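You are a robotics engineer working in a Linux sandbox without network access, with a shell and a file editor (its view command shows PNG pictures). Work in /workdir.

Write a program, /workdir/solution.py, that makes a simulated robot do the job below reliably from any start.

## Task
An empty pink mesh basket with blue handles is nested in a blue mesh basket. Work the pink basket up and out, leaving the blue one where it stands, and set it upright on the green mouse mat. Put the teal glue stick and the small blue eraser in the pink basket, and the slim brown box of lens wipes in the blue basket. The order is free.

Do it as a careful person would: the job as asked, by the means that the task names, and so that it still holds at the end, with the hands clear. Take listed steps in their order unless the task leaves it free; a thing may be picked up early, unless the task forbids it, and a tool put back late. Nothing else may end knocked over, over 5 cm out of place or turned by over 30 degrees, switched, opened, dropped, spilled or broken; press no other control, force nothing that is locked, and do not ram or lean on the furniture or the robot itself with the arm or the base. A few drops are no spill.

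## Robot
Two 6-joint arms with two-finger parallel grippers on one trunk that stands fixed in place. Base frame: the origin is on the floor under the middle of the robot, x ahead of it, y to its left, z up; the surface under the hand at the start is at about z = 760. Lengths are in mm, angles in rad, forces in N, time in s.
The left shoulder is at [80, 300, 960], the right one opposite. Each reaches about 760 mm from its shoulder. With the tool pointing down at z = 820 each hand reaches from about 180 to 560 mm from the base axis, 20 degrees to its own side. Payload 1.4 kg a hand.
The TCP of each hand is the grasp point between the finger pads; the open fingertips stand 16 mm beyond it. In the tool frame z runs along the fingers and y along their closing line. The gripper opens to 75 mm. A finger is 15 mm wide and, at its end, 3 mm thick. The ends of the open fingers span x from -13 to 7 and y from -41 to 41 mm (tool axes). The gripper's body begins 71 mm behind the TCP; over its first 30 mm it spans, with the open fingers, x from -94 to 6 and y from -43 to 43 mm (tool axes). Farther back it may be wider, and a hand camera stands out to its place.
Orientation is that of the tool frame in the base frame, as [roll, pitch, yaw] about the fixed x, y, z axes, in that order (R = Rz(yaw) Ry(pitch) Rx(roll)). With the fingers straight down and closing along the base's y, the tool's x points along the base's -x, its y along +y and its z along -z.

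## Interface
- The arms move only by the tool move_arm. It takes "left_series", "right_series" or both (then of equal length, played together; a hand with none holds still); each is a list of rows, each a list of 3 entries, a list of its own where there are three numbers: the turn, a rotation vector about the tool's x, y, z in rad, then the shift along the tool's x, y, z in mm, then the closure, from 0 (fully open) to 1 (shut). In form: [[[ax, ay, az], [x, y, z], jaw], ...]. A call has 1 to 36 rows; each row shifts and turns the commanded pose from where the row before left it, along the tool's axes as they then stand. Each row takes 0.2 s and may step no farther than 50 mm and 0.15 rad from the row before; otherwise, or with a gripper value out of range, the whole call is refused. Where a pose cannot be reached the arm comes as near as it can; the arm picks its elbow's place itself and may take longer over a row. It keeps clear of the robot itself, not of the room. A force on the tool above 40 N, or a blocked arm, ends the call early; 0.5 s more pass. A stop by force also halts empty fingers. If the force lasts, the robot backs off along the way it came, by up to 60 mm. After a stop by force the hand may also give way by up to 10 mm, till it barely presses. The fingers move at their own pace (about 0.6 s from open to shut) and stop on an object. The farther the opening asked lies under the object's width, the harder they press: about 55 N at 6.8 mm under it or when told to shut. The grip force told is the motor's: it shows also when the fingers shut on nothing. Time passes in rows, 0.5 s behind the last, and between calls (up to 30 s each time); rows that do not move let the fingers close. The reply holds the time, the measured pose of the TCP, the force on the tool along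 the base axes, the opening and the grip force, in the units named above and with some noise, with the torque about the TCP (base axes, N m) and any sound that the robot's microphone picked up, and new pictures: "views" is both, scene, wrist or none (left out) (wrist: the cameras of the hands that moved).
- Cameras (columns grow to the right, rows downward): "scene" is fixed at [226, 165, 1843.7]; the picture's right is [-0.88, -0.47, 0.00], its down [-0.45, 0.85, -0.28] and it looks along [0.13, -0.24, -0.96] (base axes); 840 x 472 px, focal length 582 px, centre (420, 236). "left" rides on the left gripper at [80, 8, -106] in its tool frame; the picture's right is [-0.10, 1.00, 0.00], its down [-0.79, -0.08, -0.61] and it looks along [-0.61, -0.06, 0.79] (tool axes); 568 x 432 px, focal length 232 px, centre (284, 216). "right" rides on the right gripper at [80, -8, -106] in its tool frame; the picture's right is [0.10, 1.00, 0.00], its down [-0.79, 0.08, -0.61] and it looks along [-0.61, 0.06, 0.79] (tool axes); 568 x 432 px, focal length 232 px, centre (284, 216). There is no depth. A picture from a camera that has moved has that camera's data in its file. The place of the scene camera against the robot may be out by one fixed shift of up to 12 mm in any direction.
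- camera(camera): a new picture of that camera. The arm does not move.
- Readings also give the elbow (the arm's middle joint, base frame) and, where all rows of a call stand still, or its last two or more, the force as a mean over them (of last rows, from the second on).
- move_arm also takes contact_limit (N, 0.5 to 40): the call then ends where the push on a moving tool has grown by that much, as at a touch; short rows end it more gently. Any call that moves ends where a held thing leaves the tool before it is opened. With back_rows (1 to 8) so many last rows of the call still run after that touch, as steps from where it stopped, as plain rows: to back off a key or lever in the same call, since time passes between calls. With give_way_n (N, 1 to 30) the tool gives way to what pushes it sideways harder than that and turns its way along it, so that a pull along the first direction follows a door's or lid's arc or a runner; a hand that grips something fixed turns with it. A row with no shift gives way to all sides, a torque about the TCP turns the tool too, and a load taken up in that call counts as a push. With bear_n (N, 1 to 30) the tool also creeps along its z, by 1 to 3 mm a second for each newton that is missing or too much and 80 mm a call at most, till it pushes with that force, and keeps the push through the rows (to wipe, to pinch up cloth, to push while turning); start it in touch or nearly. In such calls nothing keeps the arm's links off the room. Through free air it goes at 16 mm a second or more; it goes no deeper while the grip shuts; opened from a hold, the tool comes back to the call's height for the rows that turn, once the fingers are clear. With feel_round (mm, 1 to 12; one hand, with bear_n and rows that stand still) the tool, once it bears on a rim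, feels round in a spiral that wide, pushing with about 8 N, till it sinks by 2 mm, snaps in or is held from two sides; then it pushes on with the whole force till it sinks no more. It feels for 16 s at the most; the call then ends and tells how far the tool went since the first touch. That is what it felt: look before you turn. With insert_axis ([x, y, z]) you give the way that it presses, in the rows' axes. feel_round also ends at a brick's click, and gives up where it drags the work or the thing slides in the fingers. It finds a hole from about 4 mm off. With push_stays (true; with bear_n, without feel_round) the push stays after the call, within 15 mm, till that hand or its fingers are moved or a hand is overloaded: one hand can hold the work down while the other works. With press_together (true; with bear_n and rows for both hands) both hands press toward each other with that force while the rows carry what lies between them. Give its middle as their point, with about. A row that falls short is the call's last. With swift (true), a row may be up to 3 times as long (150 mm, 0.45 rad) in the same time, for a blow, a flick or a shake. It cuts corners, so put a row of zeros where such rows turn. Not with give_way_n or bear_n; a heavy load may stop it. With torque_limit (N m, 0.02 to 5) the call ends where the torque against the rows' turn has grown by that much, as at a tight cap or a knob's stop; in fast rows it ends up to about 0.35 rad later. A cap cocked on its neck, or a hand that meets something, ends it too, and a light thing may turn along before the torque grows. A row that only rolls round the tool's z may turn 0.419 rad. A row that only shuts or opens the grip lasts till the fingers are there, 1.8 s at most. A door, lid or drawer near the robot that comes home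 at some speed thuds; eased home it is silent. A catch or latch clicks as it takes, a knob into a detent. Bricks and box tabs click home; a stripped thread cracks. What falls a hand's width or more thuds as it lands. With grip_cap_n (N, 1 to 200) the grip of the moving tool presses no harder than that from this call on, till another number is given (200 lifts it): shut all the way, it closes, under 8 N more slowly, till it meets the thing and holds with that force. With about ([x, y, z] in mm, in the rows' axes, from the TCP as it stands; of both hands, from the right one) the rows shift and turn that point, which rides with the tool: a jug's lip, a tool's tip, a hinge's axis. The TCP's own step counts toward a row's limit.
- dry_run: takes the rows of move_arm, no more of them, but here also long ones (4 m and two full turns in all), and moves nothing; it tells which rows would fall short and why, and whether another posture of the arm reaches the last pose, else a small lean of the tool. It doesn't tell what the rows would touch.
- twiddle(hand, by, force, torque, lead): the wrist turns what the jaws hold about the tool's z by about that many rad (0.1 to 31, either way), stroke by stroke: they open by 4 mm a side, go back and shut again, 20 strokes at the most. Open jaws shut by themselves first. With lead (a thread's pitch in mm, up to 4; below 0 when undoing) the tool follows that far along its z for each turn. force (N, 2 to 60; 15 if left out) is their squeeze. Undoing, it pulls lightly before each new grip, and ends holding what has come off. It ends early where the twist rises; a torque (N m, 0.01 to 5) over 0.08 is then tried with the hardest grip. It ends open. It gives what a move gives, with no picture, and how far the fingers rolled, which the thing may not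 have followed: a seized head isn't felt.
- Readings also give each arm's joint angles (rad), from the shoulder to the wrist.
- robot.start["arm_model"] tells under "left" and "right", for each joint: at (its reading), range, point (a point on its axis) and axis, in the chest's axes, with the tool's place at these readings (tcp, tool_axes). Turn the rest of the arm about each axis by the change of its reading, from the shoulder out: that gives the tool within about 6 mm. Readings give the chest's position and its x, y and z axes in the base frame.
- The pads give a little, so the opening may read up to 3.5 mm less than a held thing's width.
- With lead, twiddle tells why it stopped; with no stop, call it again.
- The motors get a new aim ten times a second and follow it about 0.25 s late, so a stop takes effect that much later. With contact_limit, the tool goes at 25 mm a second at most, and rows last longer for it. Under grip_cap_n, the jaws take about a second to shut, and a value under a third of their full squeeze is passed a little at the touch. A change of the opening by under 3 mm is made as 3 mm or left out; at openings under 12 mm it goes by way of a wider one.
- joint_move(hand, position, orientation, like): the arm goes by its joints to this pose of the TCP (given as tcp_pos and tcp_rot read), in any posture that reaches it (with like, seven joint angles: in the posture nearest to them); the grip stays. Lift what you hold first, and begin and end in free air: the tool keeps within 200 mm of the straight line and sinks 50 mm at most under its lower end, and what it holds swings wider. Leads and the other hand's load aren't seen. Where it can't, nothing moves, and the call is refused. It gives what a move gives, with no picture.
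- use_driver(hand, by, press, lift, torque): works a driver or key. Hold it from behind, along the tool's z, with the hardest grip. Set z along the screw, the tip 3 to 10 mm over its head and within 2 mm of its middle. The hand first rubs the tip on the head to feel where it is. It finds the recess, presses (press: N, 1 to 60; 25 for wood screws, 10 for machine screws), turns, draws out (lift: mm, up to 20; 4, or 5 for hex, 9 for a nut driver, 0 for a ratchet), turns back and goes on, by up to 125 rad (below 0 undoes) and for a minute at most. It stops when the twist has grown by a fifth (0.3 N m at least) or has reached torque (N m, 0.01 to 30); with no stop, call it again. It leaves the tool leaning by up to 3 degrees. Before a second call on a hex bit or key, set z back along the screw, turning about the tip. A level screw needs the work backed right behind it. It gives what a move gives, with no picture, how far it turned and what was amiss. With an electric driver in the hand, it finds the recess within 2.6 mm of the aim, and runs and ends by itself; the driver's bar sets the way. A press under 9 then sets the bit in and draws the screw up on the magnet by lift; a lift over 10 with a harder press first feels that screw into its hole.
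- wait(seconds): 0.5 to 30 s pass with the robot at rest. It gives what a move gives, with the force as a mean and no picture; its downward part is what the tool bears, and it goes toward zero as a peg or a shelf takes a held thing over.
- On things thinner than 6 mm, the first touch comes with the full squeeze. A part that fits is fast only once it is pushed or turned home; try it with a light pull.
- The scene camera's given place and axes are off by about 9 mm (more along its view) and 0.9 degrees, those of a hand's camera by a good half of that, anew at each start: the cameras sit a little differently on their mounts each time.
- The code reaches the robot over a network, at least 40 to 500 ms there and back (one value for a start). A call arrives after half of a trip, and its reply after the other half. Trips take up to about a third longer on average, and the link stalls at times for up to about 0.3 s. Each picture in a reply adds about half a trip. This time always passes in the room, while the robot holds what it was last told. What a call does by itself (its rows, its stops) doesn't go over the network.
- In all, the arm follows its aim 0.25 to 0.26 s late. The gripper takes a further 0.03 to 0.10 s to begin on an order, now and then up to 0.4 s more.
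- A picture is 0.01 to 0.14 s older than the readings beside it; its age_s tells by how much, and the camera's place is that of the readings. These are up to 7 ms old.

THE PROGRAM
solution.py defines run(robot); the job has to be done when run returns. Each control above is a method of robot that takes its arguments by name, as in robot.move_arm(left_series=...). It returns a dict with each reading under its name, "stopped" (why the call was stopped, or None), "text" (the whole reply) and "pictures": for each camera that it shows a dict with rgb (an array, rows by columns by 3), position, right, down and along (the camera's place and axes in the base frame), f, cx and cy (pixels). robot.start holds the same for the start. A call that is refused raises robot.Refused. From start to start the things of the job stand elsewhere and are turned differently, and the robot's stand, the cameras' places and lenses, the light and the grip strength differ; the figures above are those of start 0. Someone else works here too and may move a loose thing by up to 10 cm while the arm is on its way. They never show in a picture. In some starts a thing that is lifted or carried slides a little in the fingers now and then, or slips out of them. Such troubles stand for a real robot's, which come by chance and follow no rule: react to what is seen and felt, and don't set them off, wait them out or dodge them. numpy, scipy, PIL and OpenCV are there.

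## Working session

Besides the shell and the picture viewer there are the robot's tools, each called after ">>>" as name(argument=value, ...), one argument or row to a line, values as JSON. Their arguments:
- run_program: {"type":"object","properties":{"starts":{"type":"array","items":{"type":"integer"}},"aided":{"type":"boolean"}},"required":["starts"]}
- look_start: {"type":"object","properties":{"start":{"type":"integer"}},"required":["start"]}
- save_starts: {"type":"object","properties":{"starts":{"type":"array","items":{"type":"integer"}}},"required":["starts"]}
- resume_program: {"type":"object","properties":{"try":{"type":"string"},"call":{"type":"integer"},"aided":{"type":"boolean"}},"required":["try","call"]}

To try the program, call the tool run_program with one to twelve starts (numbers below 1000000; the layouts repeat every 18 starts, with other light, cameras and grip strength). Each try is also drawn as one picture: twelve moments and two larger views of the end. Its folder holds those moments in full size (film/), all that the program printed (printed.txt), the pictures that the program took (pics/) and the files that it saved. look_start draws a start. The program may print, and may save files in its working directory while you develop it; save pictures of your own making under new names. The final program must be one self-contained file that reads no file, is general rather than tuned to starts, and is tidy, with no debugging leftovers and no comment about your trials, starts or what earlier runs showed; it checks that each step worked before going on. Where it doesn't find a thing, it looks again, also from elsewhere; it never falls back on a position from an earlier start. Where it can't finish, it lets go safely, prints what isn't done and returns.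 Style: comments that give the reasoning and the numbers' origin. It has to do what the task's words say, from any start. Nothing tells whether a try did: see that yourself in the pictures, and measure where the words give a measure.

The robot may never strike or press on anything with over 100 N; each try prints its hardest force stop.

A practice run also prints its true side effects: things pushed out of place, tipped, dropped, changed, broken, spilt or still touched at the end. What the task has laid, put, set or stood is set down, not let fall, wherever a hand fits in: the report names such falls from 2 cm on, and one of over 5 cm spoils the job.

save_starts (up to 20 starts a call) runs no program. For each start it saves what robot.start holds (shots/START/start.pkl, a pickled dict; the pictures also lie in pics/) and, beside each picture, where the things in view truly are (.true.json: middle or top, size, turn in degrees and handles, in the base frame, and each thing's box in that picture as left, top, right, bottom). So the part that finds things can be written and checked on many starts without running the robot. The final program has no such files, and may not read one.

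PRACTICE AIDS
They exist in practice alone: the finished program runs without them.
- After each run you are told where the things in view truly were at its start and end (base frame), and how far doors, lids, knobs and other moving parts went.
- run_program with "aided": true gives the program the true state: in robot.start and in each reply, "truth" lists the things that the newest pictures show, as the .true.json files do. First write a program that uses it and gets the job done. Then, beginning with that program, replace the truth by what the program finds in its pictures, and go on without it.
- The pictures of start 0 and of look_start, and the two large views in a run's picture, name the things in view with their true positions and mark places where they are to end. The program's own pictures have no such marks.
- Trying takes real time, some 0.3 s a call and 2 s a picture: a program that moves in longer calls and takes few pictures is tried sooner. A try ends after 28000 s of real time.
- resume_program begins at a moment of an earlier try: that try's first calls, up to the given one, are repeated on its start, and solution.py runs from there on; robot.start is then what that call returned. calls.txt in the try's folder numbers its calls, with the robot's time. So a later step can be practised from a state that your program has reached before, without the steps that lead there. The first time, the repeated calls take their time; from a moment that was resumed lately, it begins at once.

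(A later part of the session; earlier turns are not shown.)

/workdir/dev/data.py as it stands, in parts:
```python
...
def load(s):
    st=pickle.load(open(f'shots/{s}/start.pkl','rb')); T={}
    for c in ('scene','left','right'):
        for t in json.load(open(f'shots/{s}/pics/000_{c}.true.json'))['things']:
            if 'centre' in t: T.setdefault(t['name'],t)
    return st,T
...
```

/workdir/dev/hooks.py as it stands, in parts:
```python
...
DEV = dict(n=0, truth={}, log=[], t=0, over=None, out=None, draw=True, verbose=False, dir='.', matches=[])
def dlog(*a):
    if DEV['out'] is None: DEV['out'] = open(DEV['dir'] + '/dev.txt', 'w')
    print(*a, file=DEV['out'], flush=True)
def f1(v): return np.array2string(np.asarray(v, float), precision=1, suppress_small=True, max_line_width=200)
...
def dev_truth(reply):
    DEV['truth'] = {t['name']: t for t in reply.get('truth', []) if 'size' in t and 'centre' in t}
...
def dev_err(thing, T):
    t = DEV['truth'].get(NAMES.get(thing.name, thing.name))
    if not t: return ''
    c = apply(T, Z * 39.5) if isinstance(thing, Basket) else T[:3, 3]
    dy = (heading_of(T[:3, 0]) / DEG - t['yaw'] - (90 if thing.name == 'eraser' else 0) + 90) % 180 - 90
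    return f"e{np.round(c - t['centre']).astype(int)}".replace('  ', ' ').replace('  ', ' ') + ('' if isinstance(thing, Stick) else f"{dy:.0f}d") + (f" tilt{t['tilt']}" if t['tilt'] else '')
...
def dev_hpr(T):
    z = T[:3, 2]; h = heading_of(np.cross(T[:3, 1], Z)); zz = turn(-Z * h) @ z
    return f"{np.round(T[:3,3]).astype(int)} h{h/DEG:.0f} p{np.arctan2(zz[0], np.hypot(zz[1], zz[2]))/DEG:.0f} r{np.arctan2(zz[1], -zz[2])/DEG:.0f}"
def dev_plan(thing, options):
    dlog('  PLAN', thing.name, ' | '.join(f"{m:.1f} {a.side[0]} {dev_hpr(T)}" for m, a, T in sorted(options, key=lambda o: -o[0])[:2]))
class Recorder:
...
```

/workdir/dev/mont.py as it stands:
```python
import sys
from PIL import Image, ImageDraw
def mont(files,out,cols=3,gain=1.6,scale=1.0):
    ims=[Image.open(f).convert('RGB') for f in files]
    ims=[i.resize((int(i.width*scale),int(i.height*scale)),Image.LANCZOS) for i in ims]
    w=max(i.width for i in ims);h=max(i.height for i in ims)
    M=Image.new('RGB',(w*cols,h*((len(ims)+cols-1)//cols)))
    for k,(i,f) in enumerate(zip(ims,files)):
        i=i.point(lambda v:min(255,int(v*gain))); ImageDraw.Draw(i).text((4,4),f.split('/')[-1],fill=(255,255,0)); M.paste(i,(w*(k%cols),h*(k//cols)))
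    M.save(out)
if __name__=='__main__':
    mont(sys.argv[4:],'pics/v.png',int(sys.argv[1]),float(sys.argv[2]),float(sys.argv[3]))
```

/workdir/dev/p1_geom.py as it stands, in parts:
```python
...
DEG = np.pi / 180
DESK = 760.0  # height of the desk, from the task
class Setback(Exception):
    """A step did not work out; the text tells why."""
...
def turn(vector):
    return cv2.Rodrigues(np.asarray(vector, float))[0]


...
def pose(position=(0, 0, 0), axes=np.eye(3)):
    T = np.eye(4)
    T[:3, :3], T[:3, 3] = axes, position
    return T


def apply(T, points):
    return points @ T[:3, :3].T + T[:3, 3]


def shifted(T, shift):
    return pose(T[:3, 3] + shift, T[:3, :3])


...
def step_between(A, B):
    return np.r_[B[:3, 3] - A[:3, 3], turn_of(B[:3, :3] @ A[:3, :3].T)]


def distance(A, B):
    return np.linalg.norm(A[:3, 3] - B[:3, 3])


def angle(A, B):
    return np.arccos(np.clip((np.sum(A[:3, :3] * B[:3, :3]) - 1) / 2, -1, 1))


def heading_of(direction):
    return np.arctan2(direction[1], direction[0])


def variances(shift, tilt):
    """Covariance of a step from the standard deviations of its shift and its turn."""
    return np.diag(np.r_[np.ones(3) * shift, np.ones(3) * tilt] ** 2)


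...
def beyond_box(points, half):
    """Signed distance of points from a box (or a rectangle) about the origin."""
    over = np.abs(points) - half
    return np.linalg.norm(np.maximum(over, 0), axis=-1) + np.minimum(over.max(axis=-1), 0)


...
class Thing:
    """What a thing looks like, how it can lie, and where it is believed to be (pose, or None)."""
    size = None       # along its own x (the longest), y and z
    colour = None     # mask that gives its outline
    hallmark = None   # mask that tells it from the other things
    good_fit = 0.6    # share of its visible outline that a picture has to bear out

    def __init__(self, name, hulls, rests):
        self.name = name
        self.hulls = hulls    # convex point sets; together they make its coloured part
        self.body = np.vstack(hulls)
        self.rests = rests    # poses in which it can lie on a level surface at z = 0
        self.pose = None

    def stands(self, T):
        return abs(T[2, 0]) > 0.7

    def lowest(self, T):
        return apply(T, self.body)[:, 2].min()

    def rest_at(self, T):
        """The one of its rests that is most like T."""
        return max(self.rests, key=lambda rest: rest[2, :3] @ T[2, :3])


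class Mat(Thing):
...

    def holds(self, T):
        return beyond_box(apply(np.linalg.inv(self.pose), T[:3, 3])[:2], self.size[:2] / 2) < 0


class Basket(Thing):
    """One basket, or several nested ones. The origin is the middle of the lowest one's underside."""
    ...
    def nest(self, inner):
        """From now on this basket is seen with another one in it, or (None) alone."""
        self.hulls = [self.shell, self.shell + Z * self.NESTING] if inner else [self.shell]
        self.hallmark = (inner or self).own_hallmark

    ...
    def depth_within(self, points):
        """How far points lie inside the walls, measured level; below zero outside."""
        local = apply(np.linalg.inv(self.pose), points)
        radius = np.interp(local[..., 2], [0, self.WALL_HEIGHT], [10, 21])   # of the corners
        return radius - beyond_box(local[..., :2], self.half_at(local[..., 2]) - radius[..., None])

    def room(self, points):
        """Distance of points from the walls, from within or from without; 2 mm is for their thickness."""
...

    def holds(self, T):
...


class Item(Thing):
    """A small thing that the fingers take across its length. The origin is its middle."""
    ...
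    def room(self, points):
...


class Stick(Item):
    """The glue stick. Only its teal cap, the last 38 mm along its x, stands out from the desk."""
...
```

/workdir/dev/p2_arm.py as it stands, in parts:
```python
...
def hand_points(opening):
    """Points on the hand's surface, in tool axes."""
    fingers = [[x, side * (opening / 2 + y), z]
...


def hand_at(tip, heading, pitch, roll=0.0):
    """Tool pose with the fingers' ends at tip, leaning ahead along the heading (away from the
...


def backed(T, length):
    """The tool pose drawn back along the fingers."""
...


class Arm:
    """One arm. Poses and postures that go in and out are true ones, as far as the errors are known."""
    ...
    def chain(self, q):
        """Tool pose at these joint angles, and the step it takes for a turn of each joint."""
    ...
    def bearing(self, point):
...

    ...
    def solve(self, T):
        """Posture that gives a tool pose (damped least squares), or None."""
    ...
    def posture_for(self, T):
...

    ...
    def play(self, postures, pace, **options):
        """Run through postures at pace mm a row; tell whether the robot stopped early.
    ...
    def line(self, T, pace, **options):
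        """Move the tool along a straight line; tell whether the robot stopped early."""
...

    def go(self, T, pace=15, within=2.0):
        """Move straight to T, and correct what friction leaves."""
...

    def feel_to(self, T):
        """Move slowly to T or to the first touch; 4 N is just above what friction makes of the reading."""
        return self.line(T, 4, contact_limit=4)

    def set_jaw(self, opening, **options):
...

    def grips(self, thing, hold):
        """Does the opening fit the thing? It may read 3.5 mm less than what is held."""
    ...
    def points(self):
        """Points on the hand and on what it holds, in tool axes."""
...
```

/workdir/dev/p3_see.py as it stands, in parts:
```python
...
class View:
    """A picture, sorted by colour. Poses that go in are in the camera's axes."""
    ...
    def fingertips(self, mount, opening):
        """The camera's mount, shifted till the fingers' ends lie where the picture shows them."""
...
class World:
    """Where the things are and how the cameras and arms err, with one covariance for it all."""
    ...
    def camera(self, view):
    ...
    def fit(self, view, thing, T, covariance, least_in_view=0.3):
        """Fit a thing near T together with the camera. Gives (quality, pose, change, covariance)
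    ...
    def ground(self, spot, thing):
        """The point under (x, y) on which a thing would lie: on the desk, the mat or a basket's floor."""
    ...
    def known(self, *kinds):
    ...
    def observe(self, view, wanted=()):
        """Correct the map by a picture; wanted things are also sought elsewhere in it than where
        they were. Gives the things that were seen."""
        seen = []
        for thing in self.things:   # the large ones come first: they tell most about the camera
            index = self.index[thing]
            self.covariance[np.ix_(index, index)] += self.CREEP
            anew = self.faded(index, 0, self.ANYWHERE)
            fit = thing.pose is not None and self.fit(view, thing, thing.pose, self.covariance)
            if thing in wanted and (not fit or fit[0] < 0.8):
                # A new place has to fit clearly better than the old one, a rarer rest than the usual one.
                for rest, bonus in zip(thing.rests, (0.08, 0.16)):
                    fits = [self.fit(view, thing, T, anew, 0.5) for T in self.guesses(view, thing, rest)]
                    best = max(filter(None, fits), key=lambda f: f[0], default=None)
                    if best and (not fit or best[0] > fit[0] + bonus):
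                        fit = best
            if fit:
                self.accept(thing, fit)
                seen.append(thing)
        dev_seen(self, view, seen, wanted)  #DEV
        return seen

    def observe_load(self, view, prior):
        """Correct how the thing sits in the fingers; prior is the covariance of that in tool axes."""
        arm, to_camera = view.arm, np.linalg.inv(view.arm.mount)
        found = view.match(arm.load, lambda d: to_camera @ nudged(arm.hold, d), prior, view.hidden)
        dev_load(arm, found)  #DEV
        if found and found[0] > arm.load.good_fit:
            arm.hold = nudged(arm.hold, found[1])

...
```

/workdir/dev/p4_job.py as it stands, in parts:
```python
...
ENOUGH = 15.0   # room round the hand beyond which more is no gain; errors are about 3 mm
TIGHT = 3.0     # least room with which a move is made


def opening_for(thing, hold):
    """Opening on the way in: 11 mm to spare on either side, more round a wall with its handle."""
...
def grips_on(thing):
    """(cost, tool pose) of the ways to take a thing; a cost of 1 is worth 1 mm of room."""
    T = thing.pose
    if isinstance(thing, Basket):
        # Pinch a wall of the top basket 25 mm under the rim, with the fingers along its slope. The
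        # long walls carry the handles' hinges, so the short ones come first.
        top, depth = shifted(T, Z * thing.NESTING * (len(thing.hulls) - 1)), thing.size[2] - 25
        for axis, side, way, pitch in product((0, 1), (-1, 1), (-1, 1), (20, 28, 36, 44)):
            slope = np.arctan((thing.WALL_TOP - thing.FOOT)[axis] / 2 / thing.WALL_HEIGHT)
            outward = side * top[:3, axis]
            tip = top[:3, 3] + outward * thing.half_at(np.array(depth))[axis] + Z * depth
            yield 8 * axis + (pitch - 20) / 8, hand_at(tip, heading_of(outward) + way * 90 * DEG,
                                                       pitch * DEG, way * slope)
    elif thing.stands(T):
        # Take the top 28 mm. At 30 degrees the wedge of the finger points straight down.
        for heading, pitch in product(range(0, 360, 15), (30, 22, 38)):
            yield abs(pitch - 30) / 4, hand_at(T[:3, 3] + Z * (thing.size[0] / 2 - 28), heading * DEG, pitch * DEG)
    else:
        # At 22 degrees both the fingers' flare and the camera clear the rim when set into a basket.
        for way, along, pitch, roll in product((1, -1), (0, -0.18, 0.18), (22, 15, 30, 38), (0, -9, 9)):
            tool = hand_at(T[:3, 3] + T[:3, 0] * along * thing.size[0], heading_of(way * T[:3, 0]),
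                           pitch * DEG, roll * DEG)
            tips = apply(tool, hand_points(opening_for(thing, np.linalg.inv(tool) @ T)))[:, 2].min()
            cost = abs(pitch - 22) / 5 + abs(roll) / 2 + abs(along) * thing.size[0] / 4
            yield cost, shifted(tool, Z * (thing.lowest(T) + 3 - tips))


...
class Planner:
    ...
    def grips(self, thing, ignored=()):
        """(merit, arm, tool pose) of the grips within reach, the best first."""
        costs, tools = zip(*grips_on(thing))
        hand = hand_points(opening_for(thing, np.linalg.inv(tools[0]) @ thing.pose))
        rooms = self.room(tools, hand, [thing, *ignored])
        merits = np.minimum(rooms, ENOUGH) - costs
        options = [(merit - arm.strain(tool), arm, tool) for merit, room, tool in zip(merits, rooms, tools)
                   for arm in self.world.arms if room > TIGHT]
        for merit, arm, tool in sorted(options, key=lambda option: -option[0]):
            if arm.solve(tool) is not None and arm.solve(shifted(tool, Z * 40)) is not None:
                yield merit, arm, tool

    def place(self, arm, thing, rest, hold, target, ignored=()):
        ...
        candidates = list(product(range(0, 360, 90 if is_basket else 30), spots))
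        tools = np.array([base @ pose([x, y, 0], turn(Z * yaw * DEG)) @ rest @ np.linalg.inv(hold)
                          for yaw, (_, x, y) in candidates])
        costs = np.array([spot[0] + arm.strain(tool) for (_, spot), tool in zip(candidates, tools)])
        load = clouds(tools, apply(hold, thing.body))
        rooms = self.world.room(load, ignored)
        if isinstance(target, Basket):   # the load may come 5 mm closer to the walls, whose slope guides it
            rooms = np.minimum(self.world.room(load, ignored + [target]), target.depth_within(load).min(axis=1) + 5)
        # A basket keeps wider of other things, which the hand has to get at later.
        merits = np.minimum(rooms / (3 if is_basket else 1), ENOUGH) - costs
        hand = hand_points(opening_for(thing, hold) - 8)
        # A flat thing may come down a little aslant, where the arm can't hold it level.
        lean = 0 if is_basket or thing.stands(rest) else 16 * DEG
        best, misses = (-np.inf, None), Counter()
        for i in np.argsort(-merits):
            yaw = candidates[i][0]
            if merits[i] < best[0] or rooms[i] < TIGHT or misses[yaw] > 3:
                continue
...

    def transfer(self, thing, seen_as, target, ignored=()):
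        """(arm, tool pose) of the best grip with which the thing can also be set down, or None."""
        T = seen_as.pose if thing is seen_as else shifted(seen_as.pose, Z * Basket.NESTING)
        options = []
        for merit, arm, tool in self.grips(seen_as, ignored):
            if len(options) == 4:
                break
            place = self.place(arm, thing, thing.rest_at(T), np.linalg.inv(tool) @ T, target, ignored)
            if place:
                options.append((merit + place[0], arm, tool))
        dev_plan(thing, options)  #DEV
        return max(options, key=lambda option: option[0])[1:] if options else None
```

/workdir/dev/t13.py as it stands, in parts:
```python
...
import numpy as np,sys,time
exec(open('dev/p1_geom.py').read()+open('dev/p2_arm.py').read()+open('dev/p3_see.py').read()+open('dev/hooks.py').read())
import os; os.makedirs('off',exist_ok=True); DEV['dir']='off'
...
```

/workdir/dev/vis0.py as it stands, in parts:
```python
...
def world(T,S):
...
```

```bash
cd /workdir && python3 - <<'EOF'
p='dev/p4_job.py'; s=open(p).read()
a=s.index("    def transfer(")
s=s[:a]+'''    def transfer(self, thing, target, ignored=()):
        """(arm, tool pose) of the best grip with which the thing can also be set down, or None."""
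        T, options, tried = thing.top_pose(), [], Counter()
        for merit, arm, tool in self.grips(thing, ignored):
            tried[arm] += 1
            if tried[arm] <= 12 and sum(arm is option[1] for option in options) < 3:
                top = thing.inner or thing
                place = self.place(arm, top, top.rest_at(T), np.linalg.inv(tool) @ T, target, ignored)
                options += [(merit + place[0], arm, tool)] if place else []
        dev_plan(thing, options)  #DEV
        return max(options, key=lambda option: option[0])[1:] if options else None
'''
s=s.replace('''        for merit, arm, tool in sorted(options, key=lambda option: -option[0]):
            if arm.solve(tool) is not None and arm.solve(shifted(tool, Z * 40)) is not None:
                yield merit, arm, tool
''','''        return sorted(options, key=lambda option: -option[0])
''').replace('of the grips within reach, the best first.','of the grips that have room, the best first.')
s=s.replace('''            tried[arm] += 1
            if tried[arm] <= 12 and sum(arm is option[1] for option in options) < 3:
                top = thing.inner or thing
                place = self.place(arm, top, top.rest_at(T), np.linalg.inv(tool) @ T, target, ignored)
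                options += [(merit + place[0], arm, tool)] if place else []
''','''            # Three good grips of each arm are compared; ten with no place to go to rule an arm out.
            if sum(arm is option[1] for option in options) == 3 or placeless[arm] == 10:
                continue
            if arm.solve(tool) is not None and arm.solve(shifted(tool, Z * ABOVE)) is not None:
                place = self.place(arm, top, top.rest_at(T), np.linalg.inv(tool) @ T, target, ignored)
                if place:
                    options.append((merit + place[0], arm, tool))
                else:
                    placeless[arm] += 1
''').replace("T, options, tried = thing.top_pose(), [], Counter()","top, T, options, placeless = thing.inner or thing, thing.top_pose(), [], Counter()")
s=s.replace('''TIGHT = 3.0     # least room with which a move is made
''','''TIGHT = 3.0     # least room with which a move is made
ABOVE = 45.0    # height over a grip from which the last look is taken; the fingers are still clear
''')
s=s.replace("top, depth = shifted(T, Z * thing.NESTING * (len(thing.hulls) - 1)), thing.size[2] - 25","top, depth = thing.top_pose(), thing.size[2] - 25")
s=s.replace('''        # A basket keeps wider of other things, which the hand has to get at later.
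        merits = np.minimum(rooms / (3 if is_basket else 1), ENOUGH) - costs''','''        # Outside the baskets, keep wider of other things: the hand has yet to get at them.
        merits = np.minimum(rooms / (1 if isinstance(target, Basket) else 3 if target else 6), ENOUGH) - costs''')
open(p,'w').write(s)

p='dev/p1_geom.py'; s=open(p).read()
s=s.replace('''    good_fit = 0.6    # share of its visible outline that a picture has to bear out
''','''    good_fit = 0.6    # share of its visible outline that a picture has to bear out
    inner = None      # a basket that is nested in it
''')
s=s.replace('''    def stands(self, T):''','''    def top_pose(self):
        """Pose of what a hand would lift from here."""
        return shifted(self.pose, Z * Basket.NESTING) if self.inner else self.pose

    def stands(self, T):''')
s=s.replace('''        self.hulls = [self.shell, self.shell + Z * self.NESTING] if inner else [self.shell]
        self.hallmark = (inner or self).own_hallmark''','''        self.inner, self.hallmark = inner, (inner or self).own_hallmark
        self.hulls = [self.shell, self.shell + Z * self.NESTING] if inner else [self.shell]''')
s=s.replace('''    def holds(self, T):
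        return beyond_box(apply(np.linalg.inv(self.pose), T[:3, 3])[:2], self.size[:2] / 2) < 0''','''    def holds(self, T, margin=0):
        return beyond_box(apply(np.linalg.inv(self.pose), T[:3, 3])[:2], self.size[:2] / 2) < -margin''')
s=s.replace('''    def holds(self, T):
        return T[2, 3] < self.pose[2, 3] + self.WALL_HEIGHT and self.depth_within(T[:3, 3]) > 0''','''    def holds(self, T, margin=0):
        return T[2, 3] < self.pose[2, 3] + self.WALL_HEIGHT and self.depth_within(T[:3, 3]) > margin''')
open(p,'w').write(s)

p='dev/p3_see.py'; s=open(p).read()
s=s.replace("                    if best and (not fit or best[0] > fit[0] + bonus):","                    if best and best[0] > (fit[0] if fit else thing.good_fit) + bonus:")
s=s.replace('''    def observe_load(self, view, prior):
        """Correct how the thing sits in the fingers; prior is the covariance of that in tool axes."""
        arm, to_camera = view.arm, np.linalg.inv(view.arm.mount)
''','''    def observe_load(self, view):
        """Correct how a thing sits in the fingers: it can slide between them and pivot about y,
        and a basket's wall also bends."""
        arm, to_camera = view.arm, np.linalg.inv(view.arm.mount)
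        prior = variances([4, 1, 4], np.array([4, 6, 3] if isinstance(arm.load, Basket) else [1, 6, 1]) * DEG)
''')
open(p,'w').write(s)

p='dev/p2_arm.py'; s=open(p).read()
s=s.replace('''        """Move slowly to T or to the first touch; 4 N is just above what friction makes of the reading."""
        return self.line(T, 4, contact_limit=4)
''','''        """Move slowly to T or to a touch; tell whether something is in the way.

        4 N is just above what friction makes of the reading. A stop well short of T may still be
        friction, so it only counts if the tool gets no farther at a second try."""
        for _ in range(4):
            before = self.tool
            if not self.line(T, 4, contact_limit=4):
                return False
            if distance(self.tool, T) < 14 or distance(self.tool, before) < 4:
                break
        return True
''')
open(p,'w').write(s)
EOF
cat > dev/p5_run.py <<'EOF'


# ---------------------------------------------------------------- the job

class Job:
    def __init__(self, robot):
        self.arms = [Arm(robot, side) for side in ("right", "left")]
        for arm in self.arms:
            mount = View(robot.start["pictures"][arm.side]).fingertips(arm.mount, arm.opening)
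            arm.mount = arm.mount if mount is None else mount
        self.mat, self.blue, self.pink = Mat(), Basket("blue basket", "slate"), Basket("pink basket", "pink")
        self.blue.nest(self.pink)
        # Sizes are measured on the things. The carton gets the lightest grip.
        box = Item("box of lens wipes", (112., 36., 17.), "brown", squeeze=10)
        eraser = Item("eraser", (56., 27., 16.), "blue", squeeze=15, shares=True)
        stick = Stick()
        # In this order: the eraser needs the hand deep in the basket, where the stick would be in its way.
        self.goals = {self.pink: self.mat, eraser: self.pink, stick: self.pink, box: self.blue}
        self.world = World(robot, self.arms, [self.mat, self.blue, self.pink, box, eraser, stick])
        self.planner = Planner(self.world)

    # ---- getting about

    def clear(self, arm, T):
        """T, raised till the hand and its load pass 20 mm over the tallest thing: the nested
        baskets, later the glue stick on a basket's floor."""
        level = DESK + (124 if self.blue.inner else 102) + 20
        return shifted(T, Z * max(0, level - apply(T, arm.points())[:, 2].min()))

    def rise(self, arm, pace=10):
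        if distance(self.clear(arm, arm.tool), arm.tool) > 8:
            arm.go(self.clear(arm, arm.tool), pace, within=8)

    def travel(self, arm, T):
        """Go up and across to the clear height over T. Turning the joints evenly keeps the wrist
        within its range and the hand off the robot."""
        self.rise(arm)
        path = np.linspace(arm.posture, arm.posture_for(self.clear(arm, T)), 6)[1:]
        if arm.play([arm.posture_for(self.clear(arm, arm.chain(q)[0])) for q in path], 25):
            raise Setback(f"the {arm.side} hand ran into something")

    def park(self, *arms):
        """Swing arms outward, out of the other one's way and out of the scene camera's view."""
        for arm in arms:
            outward = np.sign(arm.pivots[0, 1])
            T = hand_at(np.array([200, 600 * outward, DESK + 160]), 65 * DEG * outward, 10 * DEG)
            if distance(arm.tool, T) > 60:
                self.travel(arm, T)

    def work_with(self, arm):
        self.park(*(other for other in self.arms if other is not arm))

    # ---- looking

    def look(self, arm, *wanted):
        view = self.world.view(arm)
        if arm.load:
            self.world.observe_load(view)
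        return self.world.observe(view, wanted)

    def survey(self):
        """Map everything anew with the scene camera."""
        self.park(*self.arms)
        wanted = [thing for thing in self.world.things if thing is not self.blue.inner]
        self.world.observe(self.world.view(), wanted)

    def find(self, thing):
        """Seek a thing with the scene camera, then with the hands: in the baskets and over the desk."""
        if thing.pose is None:
            self.survey()
        spots = [basket.pose[:2, 3] for basket in self.world.known(Basket) if isinstance(thing, Item)]
        # A hand's picture covers about 230 by 500 mm of the desk from this height.
        for x, y in spots + [(330, 400), (470, 400), (470, 130), (330, 130),
                             (330, -130), (470, -130), (470, -400), (330, -400)]:
            if thing.pose is not None:
                return
            arm = min(self.arms, key=lambda arm: abs(arm.pivots[0, 1] - y))
            self.work_with(arm)
            tip = np.array([x, y, DESK + 160])
            self.travel(arm, hand_at(tip, arm.bearing(tip), 15 * DEG))
            self.look(arm, thing)
        if thing.pose is None:
            raise Setback(f"the {thing.name} was not found")

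    # ---- handling

    def pick(self, arm, thing, tool):
        """Take a thing (of nested baskets, the inner one) at the planned tool pose and lift it."""
        grip, hold = np.linalg.inv(thing.pose) @ tool, np.linalg.inv(tool) @ thing.top_pose()
        opening = opening_for(thing, hold)
        self.work_with(arm)
        self.travel(arm, backed(shifted(tool, Z * ABOVE), 60))
        arm.set_jaw(opening)
        # Look, move over the thing and look again, till hand and thing are in line.
        for _ in range(4):
            if thing not in self.look(arm, thing):
                thing.pose = None
                raise Setback(f"the {thing.name} is not where it was")
            planned, tool = tool, thing.pose @ grip
            if distance(tool, planned) > 60 or angle(tool, planned) > 15 * DEG \
                    or self.planner.room([tool], hand_points(opening), [thing])[0] < TIGHT - 2:
                raise Setback(f"things lie otherwise than planned round the {thing.name}")
            if distance(arm.tool, shifted(tool, Z * ABOVE)) < 8:
                break
            arm.go(shifted(tool, Z * ABOVE), within=3)
        arm.go(shifted(tool, Z * (ABOVE - 8)), within=1.5)
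        dev_note('descend', arm, tool)  #DEV
        if arm.feel_to(tool) and distance(arm.tool, tool) > 9:
            raise Setback(f"the fingers were stopped on their way round the {thing.name}")
        if distance(arm.tool, tool) > 3:
            arm.feel_to(tool)
        dev_note('at grip', arm, tool, look=self.world)  #DEV
        top = thing.inner or thing
        arm.set_jaw(0, grip_cap_n=top.squeeze)
        if not arm.grips(top, hold):
            arm.set_jaw(opening)
            raise Setback(f"the fingers did not close on the {top.name}")
        # Closing centres the thing between the fingers; along them it stays where it was.
        hold[[0, 2], 3] = (np.linalg.inv(arm.tool) @ thing.top_pose())[[0, 2], 3]
        arm.load, arm.hold, top.pose = top, hold, None
        if thing.inner:
            thing.nest(None)
        self.rise(arm, pace=6)
        dev_note('lifted', arm, tool, look=self.world)  #DEV

    def put(self, arm, rest, target, ignored=()):
        """Set the held thing down on the target (None: on the bare desk) and check that it is there."""
        thing, tool = arm.load, None
        for _ in range(5):
            plan = self.planner.place(arm, thing, rest, arm.hold, target, ignored)
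            if plan is None:
                raise Setback(f"there is no room to set the {thing.name} down")
            looked_from, tool = tool, plan[1]
            dev_note('place', arm, tool)  #DEV
            if looked_from is None or distance(tool, looked_from) > 30 or angle(tool, looked_from) > 35 * DEG:
                self.travel(arm, tool)
                arm.go(self.clear(arm, tool), within=8)
                self.look(arm, target)
                continue
            arm.go(self.clear(arm, tool))
            # Stop once on the way to take back what the arm has strayed; then feel for the floor.
            if not arm.feel_to(shifted(tool, Z * 25)):
                arm.feel_to(shifted(tool, Z * -8))
            dev_note('down', arm, tool, look=self.world)  #DEV
            if arm.tool[2, 3] < tool[2, 3] + 14:
                self.release(arm, rest)
                if thing not in self.look(arm, thing):
                    thing.pose = None
                return
            tool = None   # it met something above the floor: go up and look again
        raise Setback(f"the {thing.name} did not get down to its place")

    def release(self, arm, rest):
        thing, T = arm.load, arm.tool @ arm.hold
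        arm.load = None
        yaw = heading_of((T @ np.linalg.inv(rest))[:3, 0])
        self.world.put(thing, pose(self.world.ground(T[:3, 3], thing), turn(Z * yaw)) @ rest)
        arm.set_jaw(opening_for(thing, arm.hold) - 8)
        self.rise(arm, pace=8)

    def move(self, thing, target):
        """Bring a thing to its target; or, if something is in the way, put that aside."""
        source = self.blue if thing is self.blue.inner else thing
        self.find(source)
        self.find(target)
        ignored, plan = [], self.planner.transfer(source, target)
        for other in self.world.known(Item):
            if plan or other is thing or not self.planner.transfer(source, target, [other]):
                continue
            if self.is_done(other):   # it is in the basket, and the thing may lie on it
                ignored, plan = [other], self.planner.transfer(source, target, [other])
            elif aside := self.planner.transfer(other, None):
                source, target, plan = other, None, aside
        if plan is None:
            raise Setback(f"no grip was found for the {thing.name}")
        arm, rest = plan[0], source.rest_at(source.pose)
        try:
            self.pick(arm, source, plan[1])
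            self.put(arm, rest, target, ignored)
        finally:
            if arm.load:
                self.let_go(arm, rest)

    def let_go(self, arm, rest):
        """Get rid of a load without dropping it: on a free spot, or else straight down."""
        try:
            self.put(arm, rest, None)
        except Setback:
            if arm.load:
                arm.feel_to(shifted(arm.tool, Z * (DESK - 5 - arm.load.lowest(arm.tool @ arm.hold))))
                self.release(arm, rest)

    # ---- the whole

    def is_done(self, thing):
        target = self.goals[thing]
        if thing.pose is None or target.pose is None:
            return False
        return target.holds(thing.pose, Basket.FOOT[1] / 2 if target is self.mat else 0)

    def work(self):
        setbacks, checked = Counter(), False
        self.survey()
        for _ in range(30):
            # Nothing can be sorted while the baskets are nested.
            open_goals = [thing for thing in self.goals if not self.is_done(thing) and setbacks[thing] < 6
                          and (thing is self.pink or not self.blue.inner)]
            if not open_goals and checked:
                return
            checked = not open_goals
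            try:
                if open_goals:
                    dlog('MOVE', open_goals[0].name)  #DEV
                    self.move(open_goals[0], self.goals[open_goals[0]])
                else:
                    self.survey()
            except Setback as setback:
                print(f"Setback: {setback}.")
                dlog('SETBACK', setback)  #DEV
                setbacks.update(open_goals[:1])


def run(robot):
    job = Job(robot)
    try:
        job.work()
    except (Setback, robot.Refused) as trouble:
        print(f"Gave up: {trouble}")
    for thing, target in job.goals.items():
        if not job.is_done(thing):
            print(f"Not done: the {thing.name} is not known to be on or in the {target.name}.")
EOF
cat >> dev/hooks.py <<'EOF'
def dev_note(what, arm, tool, look=None):
    dlog(f"  {what}: want {dev_hpr(tool)} off {f1(step_between(tool, arm.tool)[:3])} {f1(step_between(tool, arm.tool)[3:]/DEG)}")
    if look and DEV.get('extra'):
        rep = look.robot.camera(camera=arm.side); dev_truth(rep); DEV['n'] += 1
        cv2.imwrite(f"{DEV['dir']}/v{DEV['n']:03d}.jpg", np.clip(View(rep['pictures'][arm.side]).rgb * 170, 0, 255).astype(np.uint8)[..., ::-1], [1, 90])
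        dlog(f"  X{DEV['n']}", '; '.join(f"{k[:9]} {np.round(t['centre']).astype(int)} y{t['yaw']:.0f} t{t['tilt']}" for k, t in DEV['truth'].items() if k in ('pink basket', 'blue basket', 'glue stick', 'blue eraser', 'lens wipes box')), ('held ' + dev_err(arm.load, arm.tool @ arm.hold)) if arm.load else '')
EOF
cat > dev/wrap.py <<'EOF'
_run = run
def run(robot):
    import traceback
    r = Recorder(robot)
    try: _run(r)
    except Exception: dlog(traceback.format_exc()); print(traceback.format_exc()[-600:])
    finally:
        dlog('END', DEV['t'], 'cpu', time.process_time()); pickle.dump(DEV['log'], open('log.pkl', 'wb'))
EOF
cat > dev/build.sh <<'EOF'
#!/bin/bash
# build.sh dev|extra|final
cd /workdir
if [ "$1" = final ]; then
  cat dev/p1_geom.py dev/p2_arm.py dev/p3_see.py dev/p4_job.py dev/p5_run.py | grep -v '#DEV' > solution.py
else
  cat dev/p1_geom.py dev/p2_arm.py dev/p3_see.py dev/p4_job.py dev/p5_run.py dev/hooks.py dev/wrap.py $2 > solution.py
  [ "$1" = extra ] && echo "DEV['extra'] = True" >> solution.py
fi
python3 -c "import ast;ast.parse(open('solution.py').read())" && wc -l solution.py
EOF
chmod +x dev/build.sh; dev/build.sh extra
```

```text
1197 solution.py
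```

>>> run_program(
  starts=[0],
  aided=true,
)

```text
start 0: the program ran to its end; ended at 102 s after 73 calls; force stops 0; side effects: basket pink is still touched; basket pink handle b is still touched; picture: runs/007_start0/film.png
truly, at the start (base frame, mm): pink basket middle [490.0, 0.0, 839.0], turned -90.0 degrees; green mouse mat top [509.0, -287.0, 762.0], turned -88.0 degrees; glue stick middle [392.0, -314.0, 808.0], turned 148.0 degrees; pink basket top [490.0, 0.0, 803.0], turned -90.0 degrees; blue eraser middle [371.0, -192.0, 768.0], turned 50.0 degrees; lens wipes box middle [505.0, 225.0, 768.0], turned -71.0 degrees; blue basket top [490.0, 0.0, 763.0], turned -90.0 degrees; green mouse mat middle [540.0, -280.0, 761.0], turned -90.0 degrees; pink basket right handle middle [490.0, -61.0, 881.0], turned to -0.0 degrees (shut 0.0, open 100.0); pink basket left handle middle [490.0, 61.0, 881.0], turned to -0.0 degrees (shut 0.0, open 100.0); blue basket right handle middle [490.0, -61.0, 842.0], turned to -0.0 degrees (shut 0.0, open 100.0); blue basket left handle middle [490.0, 61.0, 842.0], turned to -0.0 degrees (shut 0.0, open 100.0); blue butterfly claw hair clip jaw middle [685.0, 272.0, 781.0], turned to -0.0 degrees (shut 0.0, open 52.0); blue butterfly claw hair clip middle [685.0, 272.0, 767.0], turned -115.0 degrees; blue basket middle [490.0, 0.0, 799.0], turned -90.0 degrees; black claw hair clip jaw middle [698.0, 194.0, 774.0], turned to -0.0 degrees (shut 0.0, open 52.0)
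truly, at the end (base frame, mm): pink basket middle [511.0, -430.0, 907.0], turned 179.0 degrees; green mouse mat top [509.0, -287.0, 762.0], turned -88.0 degrees; glue stick middle [392.0, -314.0, 808.0], turned 148.0 degrees; pink basket top [512.0, -431.0, 871.0], turned 179.0 degrees; blue eraser middle [371.0, -192.0, 768.0], turned 50.0 degrees; lens wipes box middle [505.0, 225.0, 768.0], turned -71.0 degrees; blue basket top [491.0, -3.0, 763.0], turned -92.0 degrees; pink basket right handle middle [450.0, -428.0, 948.0], turned to -0.0 degrees (shut 0.0, open 100.0); pink basket left handle middle [571.0, -430.0, 950.0], turned to -0.0 degrees (shut 0.0, open 100.0); green mouse mat middle [540.0, -280.0, 761.0], turned -90.0 degrees; blue gift box lid middle [710.0, -628.0, 804.0], turned -82.0 degrees; blue basket right handle middle [488.0, -64.0, 842.0], turned to -0.0 degrees (shut 0.0, open 100.0); brown gift box middle [710.0, -628.0, 785.0], turned -82.0 degrees; white plush rabbit middle [715.0, -212.0, 777.0]; cotton bud tub lid middle [808.0, -550.0, 845.0], turned -155.0 degrees; cotton bud tub middle [808.0, -550.0, 804.0], turned -155.0 degrees
truly, parts that move: pink basket right handle turns from 0 (shut) to 100 (open) degrees: -0 at the start, -0 to -0 on the way, -0 at the end; pink basket left handle turns from 0 (shut) to 100 (open) degrees: -0 at the start, -0 to -0 on the way, -0 at the end; blue basket right handle turns from 0 (shut) to 100 (open) degrees: -0 at the start, -0 to -0 on the way, -0 at the end; blue basket left handle turns from 0 (shut) to 100 (open) degrees: -0 at the start, -0 to -0 on the way, -0 at the end; blue butterfly claw hair clip jaw turns from 0 (shut) to 52 (open) degrees: -0 at the start, -0 to -0 on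 the way, -0 at the end; black claw hair clip jaw turns from 0 (shut) to 52 (open) degrees: -0 at the start, -0 to -0 on the way, -0 at the end; pink plush hair clip jaw turns from 0 (shut) to 24 (open) degrees: -0 at the start, -0 to -0 on the way, -0 at the end
Setback: the fingers were stopped on their way round the blue basket.
Setback: the fingers were stopped on their way round the blue basket.
Setback: the fingers were stopped on their way round the blue basket.
^^^^^^^^^^^
  File "solution.py", line 745, in observe
    dev_seen(self, view, seen, wanted)  #DEV
    ~~~~~~~~^^^^^^^^^^^^^^^^^^^^^^^^^^
  File "solution.py", line 1163, in dev_seen
    '-' + ','.join(t.name[:4] for t in wanted if t not in seen) if any(t not in seen for t in wanted) else '')
          ~~~~~~~~^^^^^^^^^^^^^^^^^^^^^^^^^^^^^^^^^^^^^^^^^^^^^
  File "solution.py", line 1163, in <genexpr>
    '-' + ','.join(t.name[:4] for t in wanted if t not in seen) if any(t not in seen for t in wanted) else '')
                   ^^^^^^
AttributeError: 'NoneType' object has no attribute 'name'
```

```bash
cd /workdir && cut -c1-250 runs/007_start0/dev.txt | head -120
```

```text
  [2s #1] r 4r  tool [ 396.9 -300.8  914.2] open 75.0 F [0.2, 0.5, -1.9]  
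  [6s #2] r 19r  tool [ 201.2 -597.4  935.7] open 75.0 F [2.6, -4.4, 0.4]  
  [7s #3] l 4r  tool [394.1 300.5 914.1] open 75.0 F [0.0, -0.3, -2.0]  
  [12s #4] l 18r  tool [201.4 597.8 936.1] open 75.0 F [2.0, -0.1, -0.2]  
  V1 scene: gree q0.98/1.0 [ 570 -280  760]; blue q0.98/1.0 [516   0 760]; box  q0.87/1.0 e[27 1 0]1d; eras q0.84/1.0 e[29 -1 0]-0d; glue q0.87/1.0 e[29 -1 0] 
MOVE pink basket
  PLAN blue basket 9.2 r [511 -79 874] h0 p20 r14 | 8.3 r [509 -79 873] h0 p28 r14
  [20s #6] r 28r  tool [492.  -99.2 977. ] open 75.0 F [-7.5, -3.0, -2.8]  
  [21s #7] r 3r  tool [493.1 -98.1 977.9] open 40.0 F [-4.5, -2.2, -2.0]  
  V2 right: gree q0.97/0.5 e[19 2 -1]0d; blue q0.82/0.9 e[12 2 0]1d; box  q0.95/0.4 e[13 4 0]1d 
  [24s #9] r 6r  tool [499.5 -78.1 910.3] open 40.0 F [5.2, 1.9, 1.0]  
  [24s #10] r 1r  tool [499.2 -76.6 918.1] open 40.0 F [7.1, 2.3, 1.2]  
  V3 right: gree q0.96/0.7 e[17 2 -1]1d; blue q0.75/1.0 e[11 1 0]1d 
  [26s #12] r 2r  tool [496.1 -76.7 910.1] open 40.0 F [5.9, 2.3, 0.3]  
  [27s #13] r 1r  tool [496.4 -76.6 910.5] open 40.0 F [4.7, 1.9, -0.3]  
  descend: want [497 -78 874] h1 p20 r14 off [-0.7  1.2 36.9] [ 0.2 -0.1  0.2]
  [28s #14] r 10r {'contact_limit': 4} tool [497.1 -77.  907.8] open 40.0 F [-1.4, -0.7, -1.2] STOP stopped in row 2 (right hand): the force on the tool changed by as much as was asked; the commanded pose now l 
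SETBACK the fingers were stopped on their way round the blue basket
MOVE pink basket
  PLAN blue basket 9.7 r [497 -78 874] h1 p20 r14 | 8.8 r [495 -78 873] h1 p28 r14
  [30s #15] r 2r  tool [495.  -78.1 919.3] open 40.0 F [-1.0, -1.7, -3.6]  
  [31s #16] r 5r  tool [472.3 -89.6 974.1] open 40.0 F [-0.4, 1.3, -2.0]  
  [33s #17] r 3r  tool [472.3 -89.6 974.1] open 40.0 F [0.0, 0.3, -1.6]  
  V4 right: gree q0.96/0.8 e[16 1 -1]1d; blue q0.81/1.0 e[11 1 0]1d; box  q0.93/0.6 e[9 3 0]2d 
  [35s #19] r 6r  tool [496.5 -78.9 930.5] open 40.0 F [-7.8, -2.4, -1.6]  
  [36s #20] r 1r  tool [497.5 -78.2 919.8] open 40.0 F [-5.6, -1.7, -0.4]  
  V5 right: gree q0.98/0.6 e[15 1 -1]1d; blue q0.77/1.0 e[10 -1 0]1d; box  q0.87/0.3 e[9 3 0]2d 
  [37s #22] r 1r  tool [497.5 -78.5 909.8] open 40.0 F [-3.2, -1.2, 0.0]  
  [38s #23] r 1r  tool [496.8 -79.2 908.9] open 40.0 F [6.4, 2.3, 1.2]  
  [39s #24] r 1r  tool [495.3 -79.3 907.4] open 40.0 F [7.5, 3.4, 1.1]  
  descend: want [496 -80 874] h1 p20 r14 off [-0.6  0.3 33.8] [-0.3  0.3  0.1]
  [40s #25] r 10r {'contact_limit': 4} tool [493.5 -80.3 893.1] open 40.0 F [0.5, 0.3, -1.7] STOP stopped in row 6 (right hand): the force on the tool changed by as much as was asked; the commanded pose now l 
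  [42s #26] r 5r {'contact_limit': 4} tool [494.  -80.2 892.8] open 40.0 F [0.0, -0.7, -0.4] STOP stopped in row 2 (right hand): the force on the tool changed by as much as was asked; the commanded pose now l 
SETBACK the fingers were stopped on their way round the blue basket
MOVE pink basket
  PLAN blue basket 9.8 r [496 -80 874] h1 p20 r14 | 8.8 r [494 -79 873] h1 p28 r14
  [44s #27] r 4r  tool [493.3 -81.1 916.8] open 40.0 F [0.4, 0.7, -2.1]  
  [45s #28] r 1r  tool [493.6 -80.3 926.3] open 40.0 F [-1.9, -0.5, -2.6]  
  [46s #29] r 5r  tool [473.3 -92.5 975.5] open 40.0 F [3.5, 1.8, -1.1]  
  [48s #30] r 3r  tool [473.5 -92.8 975.7] open 40.0 F [3.0, 2.1, 0.8]  
  V6 right: gree q0.98/0.8 e[15 0 -1]1d; blue q0.82/1.0 e[10 -1 0]1d; box  q0.93/0.6 e[9 2 0]2d 
  [50s #32] r 6r  tool [491.8 -83.4 925.1] open 40.0 F [-5.3, -2.8, -1.4]  
  [51s #33] r 1r  tool [496.9 -79.9 918.5] open 40.0 F [-5.3, -3.5, -1.1]  
  V7 right: gree q0.97/0.6 e[14 0 -1]1d; blue q0.78/1.0 e[10 -2 0]1d; box  q0.85/0.3 e[8 2 0]2d 
  [52s #35] r 1r  tool [498.5 -79.1 913. ] open 40.0 F [2.4, 0.7, 1.8]  
  [53s #36] r 1r  tool [495.6 -79.7 909.5] open 40.0 F [-2.7, -2.1, 1.0]  
  descend: want [495 -80 874] h1 p20 r14 off [ 0.3  0.8 35.9] [-0.1 -0.   0.1]
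  [54s #37] r 10r {'contact_limit': 4} tool [493.2 -80.5 909.5] open 40.0 F [-3.7, -1.7, -0.8] STOP stopped in row 2 (right hand): the force on the tool changed by as much as was asked; the commanded pose now l 
SETBACK the fingers were stopped on their way round the blue basket
MOVE pink basket
  PLAN blue basket 9.8 r [495 -80 874] h1 p20 r14 | 8.9 r [493 -80 873] h1 p28 r14
  [56s #38] r 2r  tool [493.2 -79.7 923.5] open 40.0 F [-0.4, 0.3, -1.7]  
  [58s #39] r 5r  tool [471.3 -91.7 965.7] open 40.0 F [0.3, 1.7, -2.3]  
  [59s #40] r 3r  tool [471.4 -91.7 965.8] open 40.0 F [-0.1, 1.4, -2.8]  
  V8 right: gree q0.98/0.8 e[14 -1 -1]1d; blue q0.83/1.0 e[10 -2 0]1d; box  q0.93/0.6 e[8 1 0]2d 
  [61s #42] r 6r  tool [495.3 -79.9 931.7] open 40.0 F [0.4, 0.1, 1.7]  
  [62s #43] r 1r  tool [495.5 -80.5 916.9] open 40.0 F [-4.6, -1.4, -0.7]  
  V9 right: gree q0.97/0.7 e[14 -1 -1]1d; blue q0.80/1.0 e[ 9 -3 0]1d; box  q0.85/0.4 e[8 1 0]2d 
  [63s #45] r 1r  tool [495.7 -81.  910. ] open 40.0 F [2.0, 1.2, 0.6]  
  descend: want [495 -81 874] h1 p20 r14 off [ 0.8  0.3 36.4] [0.  0.1 0. ]
  [66s #46] r 10r {'contact_limit': 4} tool [496.8 -80.4 880. ] open 40.0 F [-1.1, -0.2, 2.7]  
  [67s #47] r 2r {'contact_limit': 4} tool [493.7 -82.4 872.3] open 40.0 F [-4.6, -1.2, -1.3] STOP stopped in row 2 (right hand): the force on the tool changed by as much as was asked; the commanded pose now l 
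  at grip: want [495 -81 874] h1 p20 r14 off [-1.2 -1.1 -1.3] [-0.2  0.5 -0.1]
  X10 pink bask [490   0 839] y-90 t0; glue stic [ 392 -314  808] y148 t0; blue eras [ 371 -192  768] y50 t0; lens wipe [505 225 768] y-71 t0; blue bask [490   0 799] y-90 t0 
  [71s #49] r 3r {'grip_cap_n': 25} tool [495.4 -82.2 875.2] open 3.2 F [-1.2, -0.5, 0.0]  
  [75s #50] r 16r  tool [493.2 -82.7 944.6] open 3.2 F [-0.7, -0.3, -2.8]  
  [76s #51] r 3r  tool [494.8 -82.3 957.2] open 3.2 F [-0.6, 0.3, -2.5]  
  lifted: want [495 -81 874] h1 p20 r14 off [-0.  -1.  83.7] [-0.4  0.7 -0.1]
  X11 pink bask [493  -1 921] y-91 t2; glue stic [ 392 -314  808] y148 t0; blue eras [ 371 -192  768] y50 t0; lens wipe [505 225 768] y-71 t0; blue bask [491  -3 799] y-92 t0 held e[ 6 -2 0]2d tilt2
  place: want [ 550 -360  837] h1 p20 r14 off [-54.8 278.  120. ] [-0.4  0.7  0. ]
  [81s #53] r 19r  tool [ 548.7 -361.5  968.7] open 3.2 F [1.7, 1.1, -0.1]  
  [82s #54] r 1r  tool [ 550.6 -359.5  958.7] open 3.2 F [-11.4, 2.0, -5.6]  
    load pink basket q 0.22 [-14.6   1.7   1.4] [-0.1 -0.5 -3.6] tilt 2 e[ 14 -14 -2]6d tilt4
  V12 right: gree q0.99/0.4 NO; blue q0.46/0.5 [499  -3 760]; pink q0.22/0.8 NO -gree
  place: want [ 545 -361  837] h-0 p20 r14 off [  4.5   3.7 126.1] [ 2.  -0.3 -0.3]
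  [83s #56] r 2r  tool [ 545.5 -362.2  948. ] open 3.2 F [12.5, -2.7, 2.4]  
  [84s #57] r 1r  tool [ 544.4 -360.9  954.3] open 3.2 F [1.2, -1.6, -1.1]  
  [85s #58] r 1r  tool [ 544.9 -360.5  956.2] open 3.2 F [-0.5, -0.1, -2.2]  
  [86s #59] r 24r {'contact_limit': 4} tool [ 544.  -361.3  954. ] open 3.2 F [-2.6, -0.7, -1.9] STOP stopped in row 2 (right hand): the force on the tool changed by as much as was asked; the commanded pose now l 
  down: want [ 545 -361  837] h-0 p20 r14 off [ -1.2  -0.7 116.7] [-0.3  0.2 -0.1]
  X13 pink bask [ 548 -269  916] y-91 t2; glue stic [ 392 -314  808] y148 t0; blue eras [ 371 -192  768] y50 t0; lens wipe [505 225 768] y-71 t0 held e[ 1 -13 2]1d tilt2
  place: want [ 545 -361  837] h-0 p20 r14 off [ -1.2  -0.7 116.7] [-0.3  0.2 -0.1]
  [88s #61] r 5r  tool [ 542.3 -363.6  954.6] open 3.2 F [-1.9, 0.6, -2.0]  
  [88s #62] r 1r  tool [ 545.8 -361.6  959.6] open 3.2 F [3.5, -1.3, 0.3]  
    load pink basket q 0.42 [-13.    3.4  -0.5] [-0.2  1.6 -3.4] tilt 2 e[ 13 -12 7]5d tilt1
  V14 right: gree q1.00/0.4 e[ 6 -4 -1]-1d; blue q0.75/0.4 [500  -2 760]; pink q0.42/0.8 NO 
  place: want [ 540 -363  837] h-1 p20 r14 off [  5.8   8.  118.8] [-0.1 -0.   0.2]
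  [90s #64] r 1r  tool [ 539.9 -361.6  952.6] open 3.2 F [9.8, -2.3, 2.1]  
  [91s #65] r 1r  tool [ 540.6 -362.6  958.3] open 3.2 F [-4.6, 2.8, -3.1]  
  [92s #66] r 25r {'contact_limit': 4} tool [ 541.8 -363.2  955. ] open 3.2 F [8.5, -2.0, 4.0] STOP stopped in row 2 (right hand): the force on the tool changed by as much as was asked; the commanded pose now l 
  down: want [ 540 -363  837] h-1 p20 r14 off [  1.4  -0.1 117.8] [-0.3 -0.3  0.1]
  X15 pink bask [ 545 -274  919] y-91 t2; glue stic [ 392 -314  808] y148 t0; blue eras [ 371 -192  768] y50 t0; lens wipe [505 225 768] y-71 t0 held e[ 3 -10 0]0d tilt2
  place: want [ 540 -363  837] h-1 p20 r14 off [  1.4  -0.1 117.8] [-0.3 -0.3  0.1]
  [94s #68] r 5r  tool [ 537.6 -366.9  955.2] open 3.2 F [6.1, -1.6, 1.9]  
  [94s #69] r 1r  tool [ 539.2 -365.8  960.7] open 3.2 F [-8.6, 3.0, -5.1]  
    load pink basket q 0.45 [-8.   2.7  0.4] [-1.7  0.3 -0.2] tilt 1 e[ 8 -10 0]1d tilt2
  V16 right: gree q0.59/0.4 NO; blue q0.82/0.5 [501  -2 760]; pink q0.45/0.8 NO -gree
  place: want [ 442 -436  834] h-91 p20 r12 off [ 96.9  69.4 126.4] [ 1.  -1.2 89.5]
  [101s #71] r 28r  tool [ 440.3 -436.3  954.1] open 3.2 F [3.8, -0.8, -0.5]  
  [102s #72] r 1r  tool [ 439.8 -435.8  953.8] open 3.2 F [0.0, 0.9, -2.3]  
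    load pink basket q 0.39 [-6.2 -0.3  1.8] [ 1.5 -2.3  3.4] tilt 2 e[ 6 -29 12]-3d tilt2
Traceback (most recent call last):
  File "solution.py", line 1074, in move
    self.put(arm, rest, target, ignored)
    ~~~~~~~~^^^^^^^^^^^^^^^^^^^^^^^^^^^^
  File "solution.py", line 1046, in put
    raise Setback(f"the {thing.name} did not get down to its place")
<run_path>.Setback: the pink basket did not get down to its place

During handling of the above exception, another exception occurred:

Traceback (most recent call last):
  File "solution.py", line 1193, in run
    try: _run(r)
         ~~~~^^^
  File "solution.py", line 1121, in run
    job.work()
    ~~~~~~~~^^
  File "solution.py", line 1109, in work
    self.move(open_goals[0], self.goals[open_goals[0]])
```

```bash
cd /workdir && R=runs/007_start0; python3 dev/mont.py 3 1 1 $R/v002.jpg $R/v003.jpg $R/v010.jpg $R/v011.jpg $R/v012.jpg $R/v016.jpg; python3 - <<'EOF'
import pickle
L=pickle.load(open('/workdir/runs/007_start0/log.pkl','rb'))
print(L[14][2]['text'])
EOF
```

```text
t: 27.7
left_tcp_pos: [201.1, 597.6, 936.1]
left_tcp_rot: [-3.13, 0.171, -2.004]
left_contact_force: [0.3, -0.2, -1.0]
left_moment: [-0.01, 0.03, 0.02]
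left_opening: 75.0
left_gripper_force: 0.1
left_joint angles: [-1.134, 0.237, 0.0, 1.717, 1.016, 1.559, 0.003]
left_elbow: [95.0, 375.1, 1217.0]
right_tcp_pos: [483.4, -69.9, 919.8]
right_tcp_rot: [2.799, 0.366, 2.991]
right_contact_force: [-1.4, -0.7, -1.2]
right_moment: [0.02, -0.02, 0.02]
right_opening: 40.0
right_gripper_force: 0.1
right_joint angles: [0.417, 0.532, 0.0, 1.438, 0.684, 1.468, 0.529]
right_elbow: [201.0, -237.7, 1186.9]
right joints allow a turn about the tool's z of: [1.396, -2.618]
chest position: [-0.0, 0.0, 960.1]
chest axes: [[1.0, 0.0, 0.0], [0.0, 1.0, 0.0], [0.0, 0.0, 1.0]]
stopped in row 2 (right hand): the force on the tool changed by as much as was asked; the commanded pose now lies on the row's line, as far along as the tool got
```

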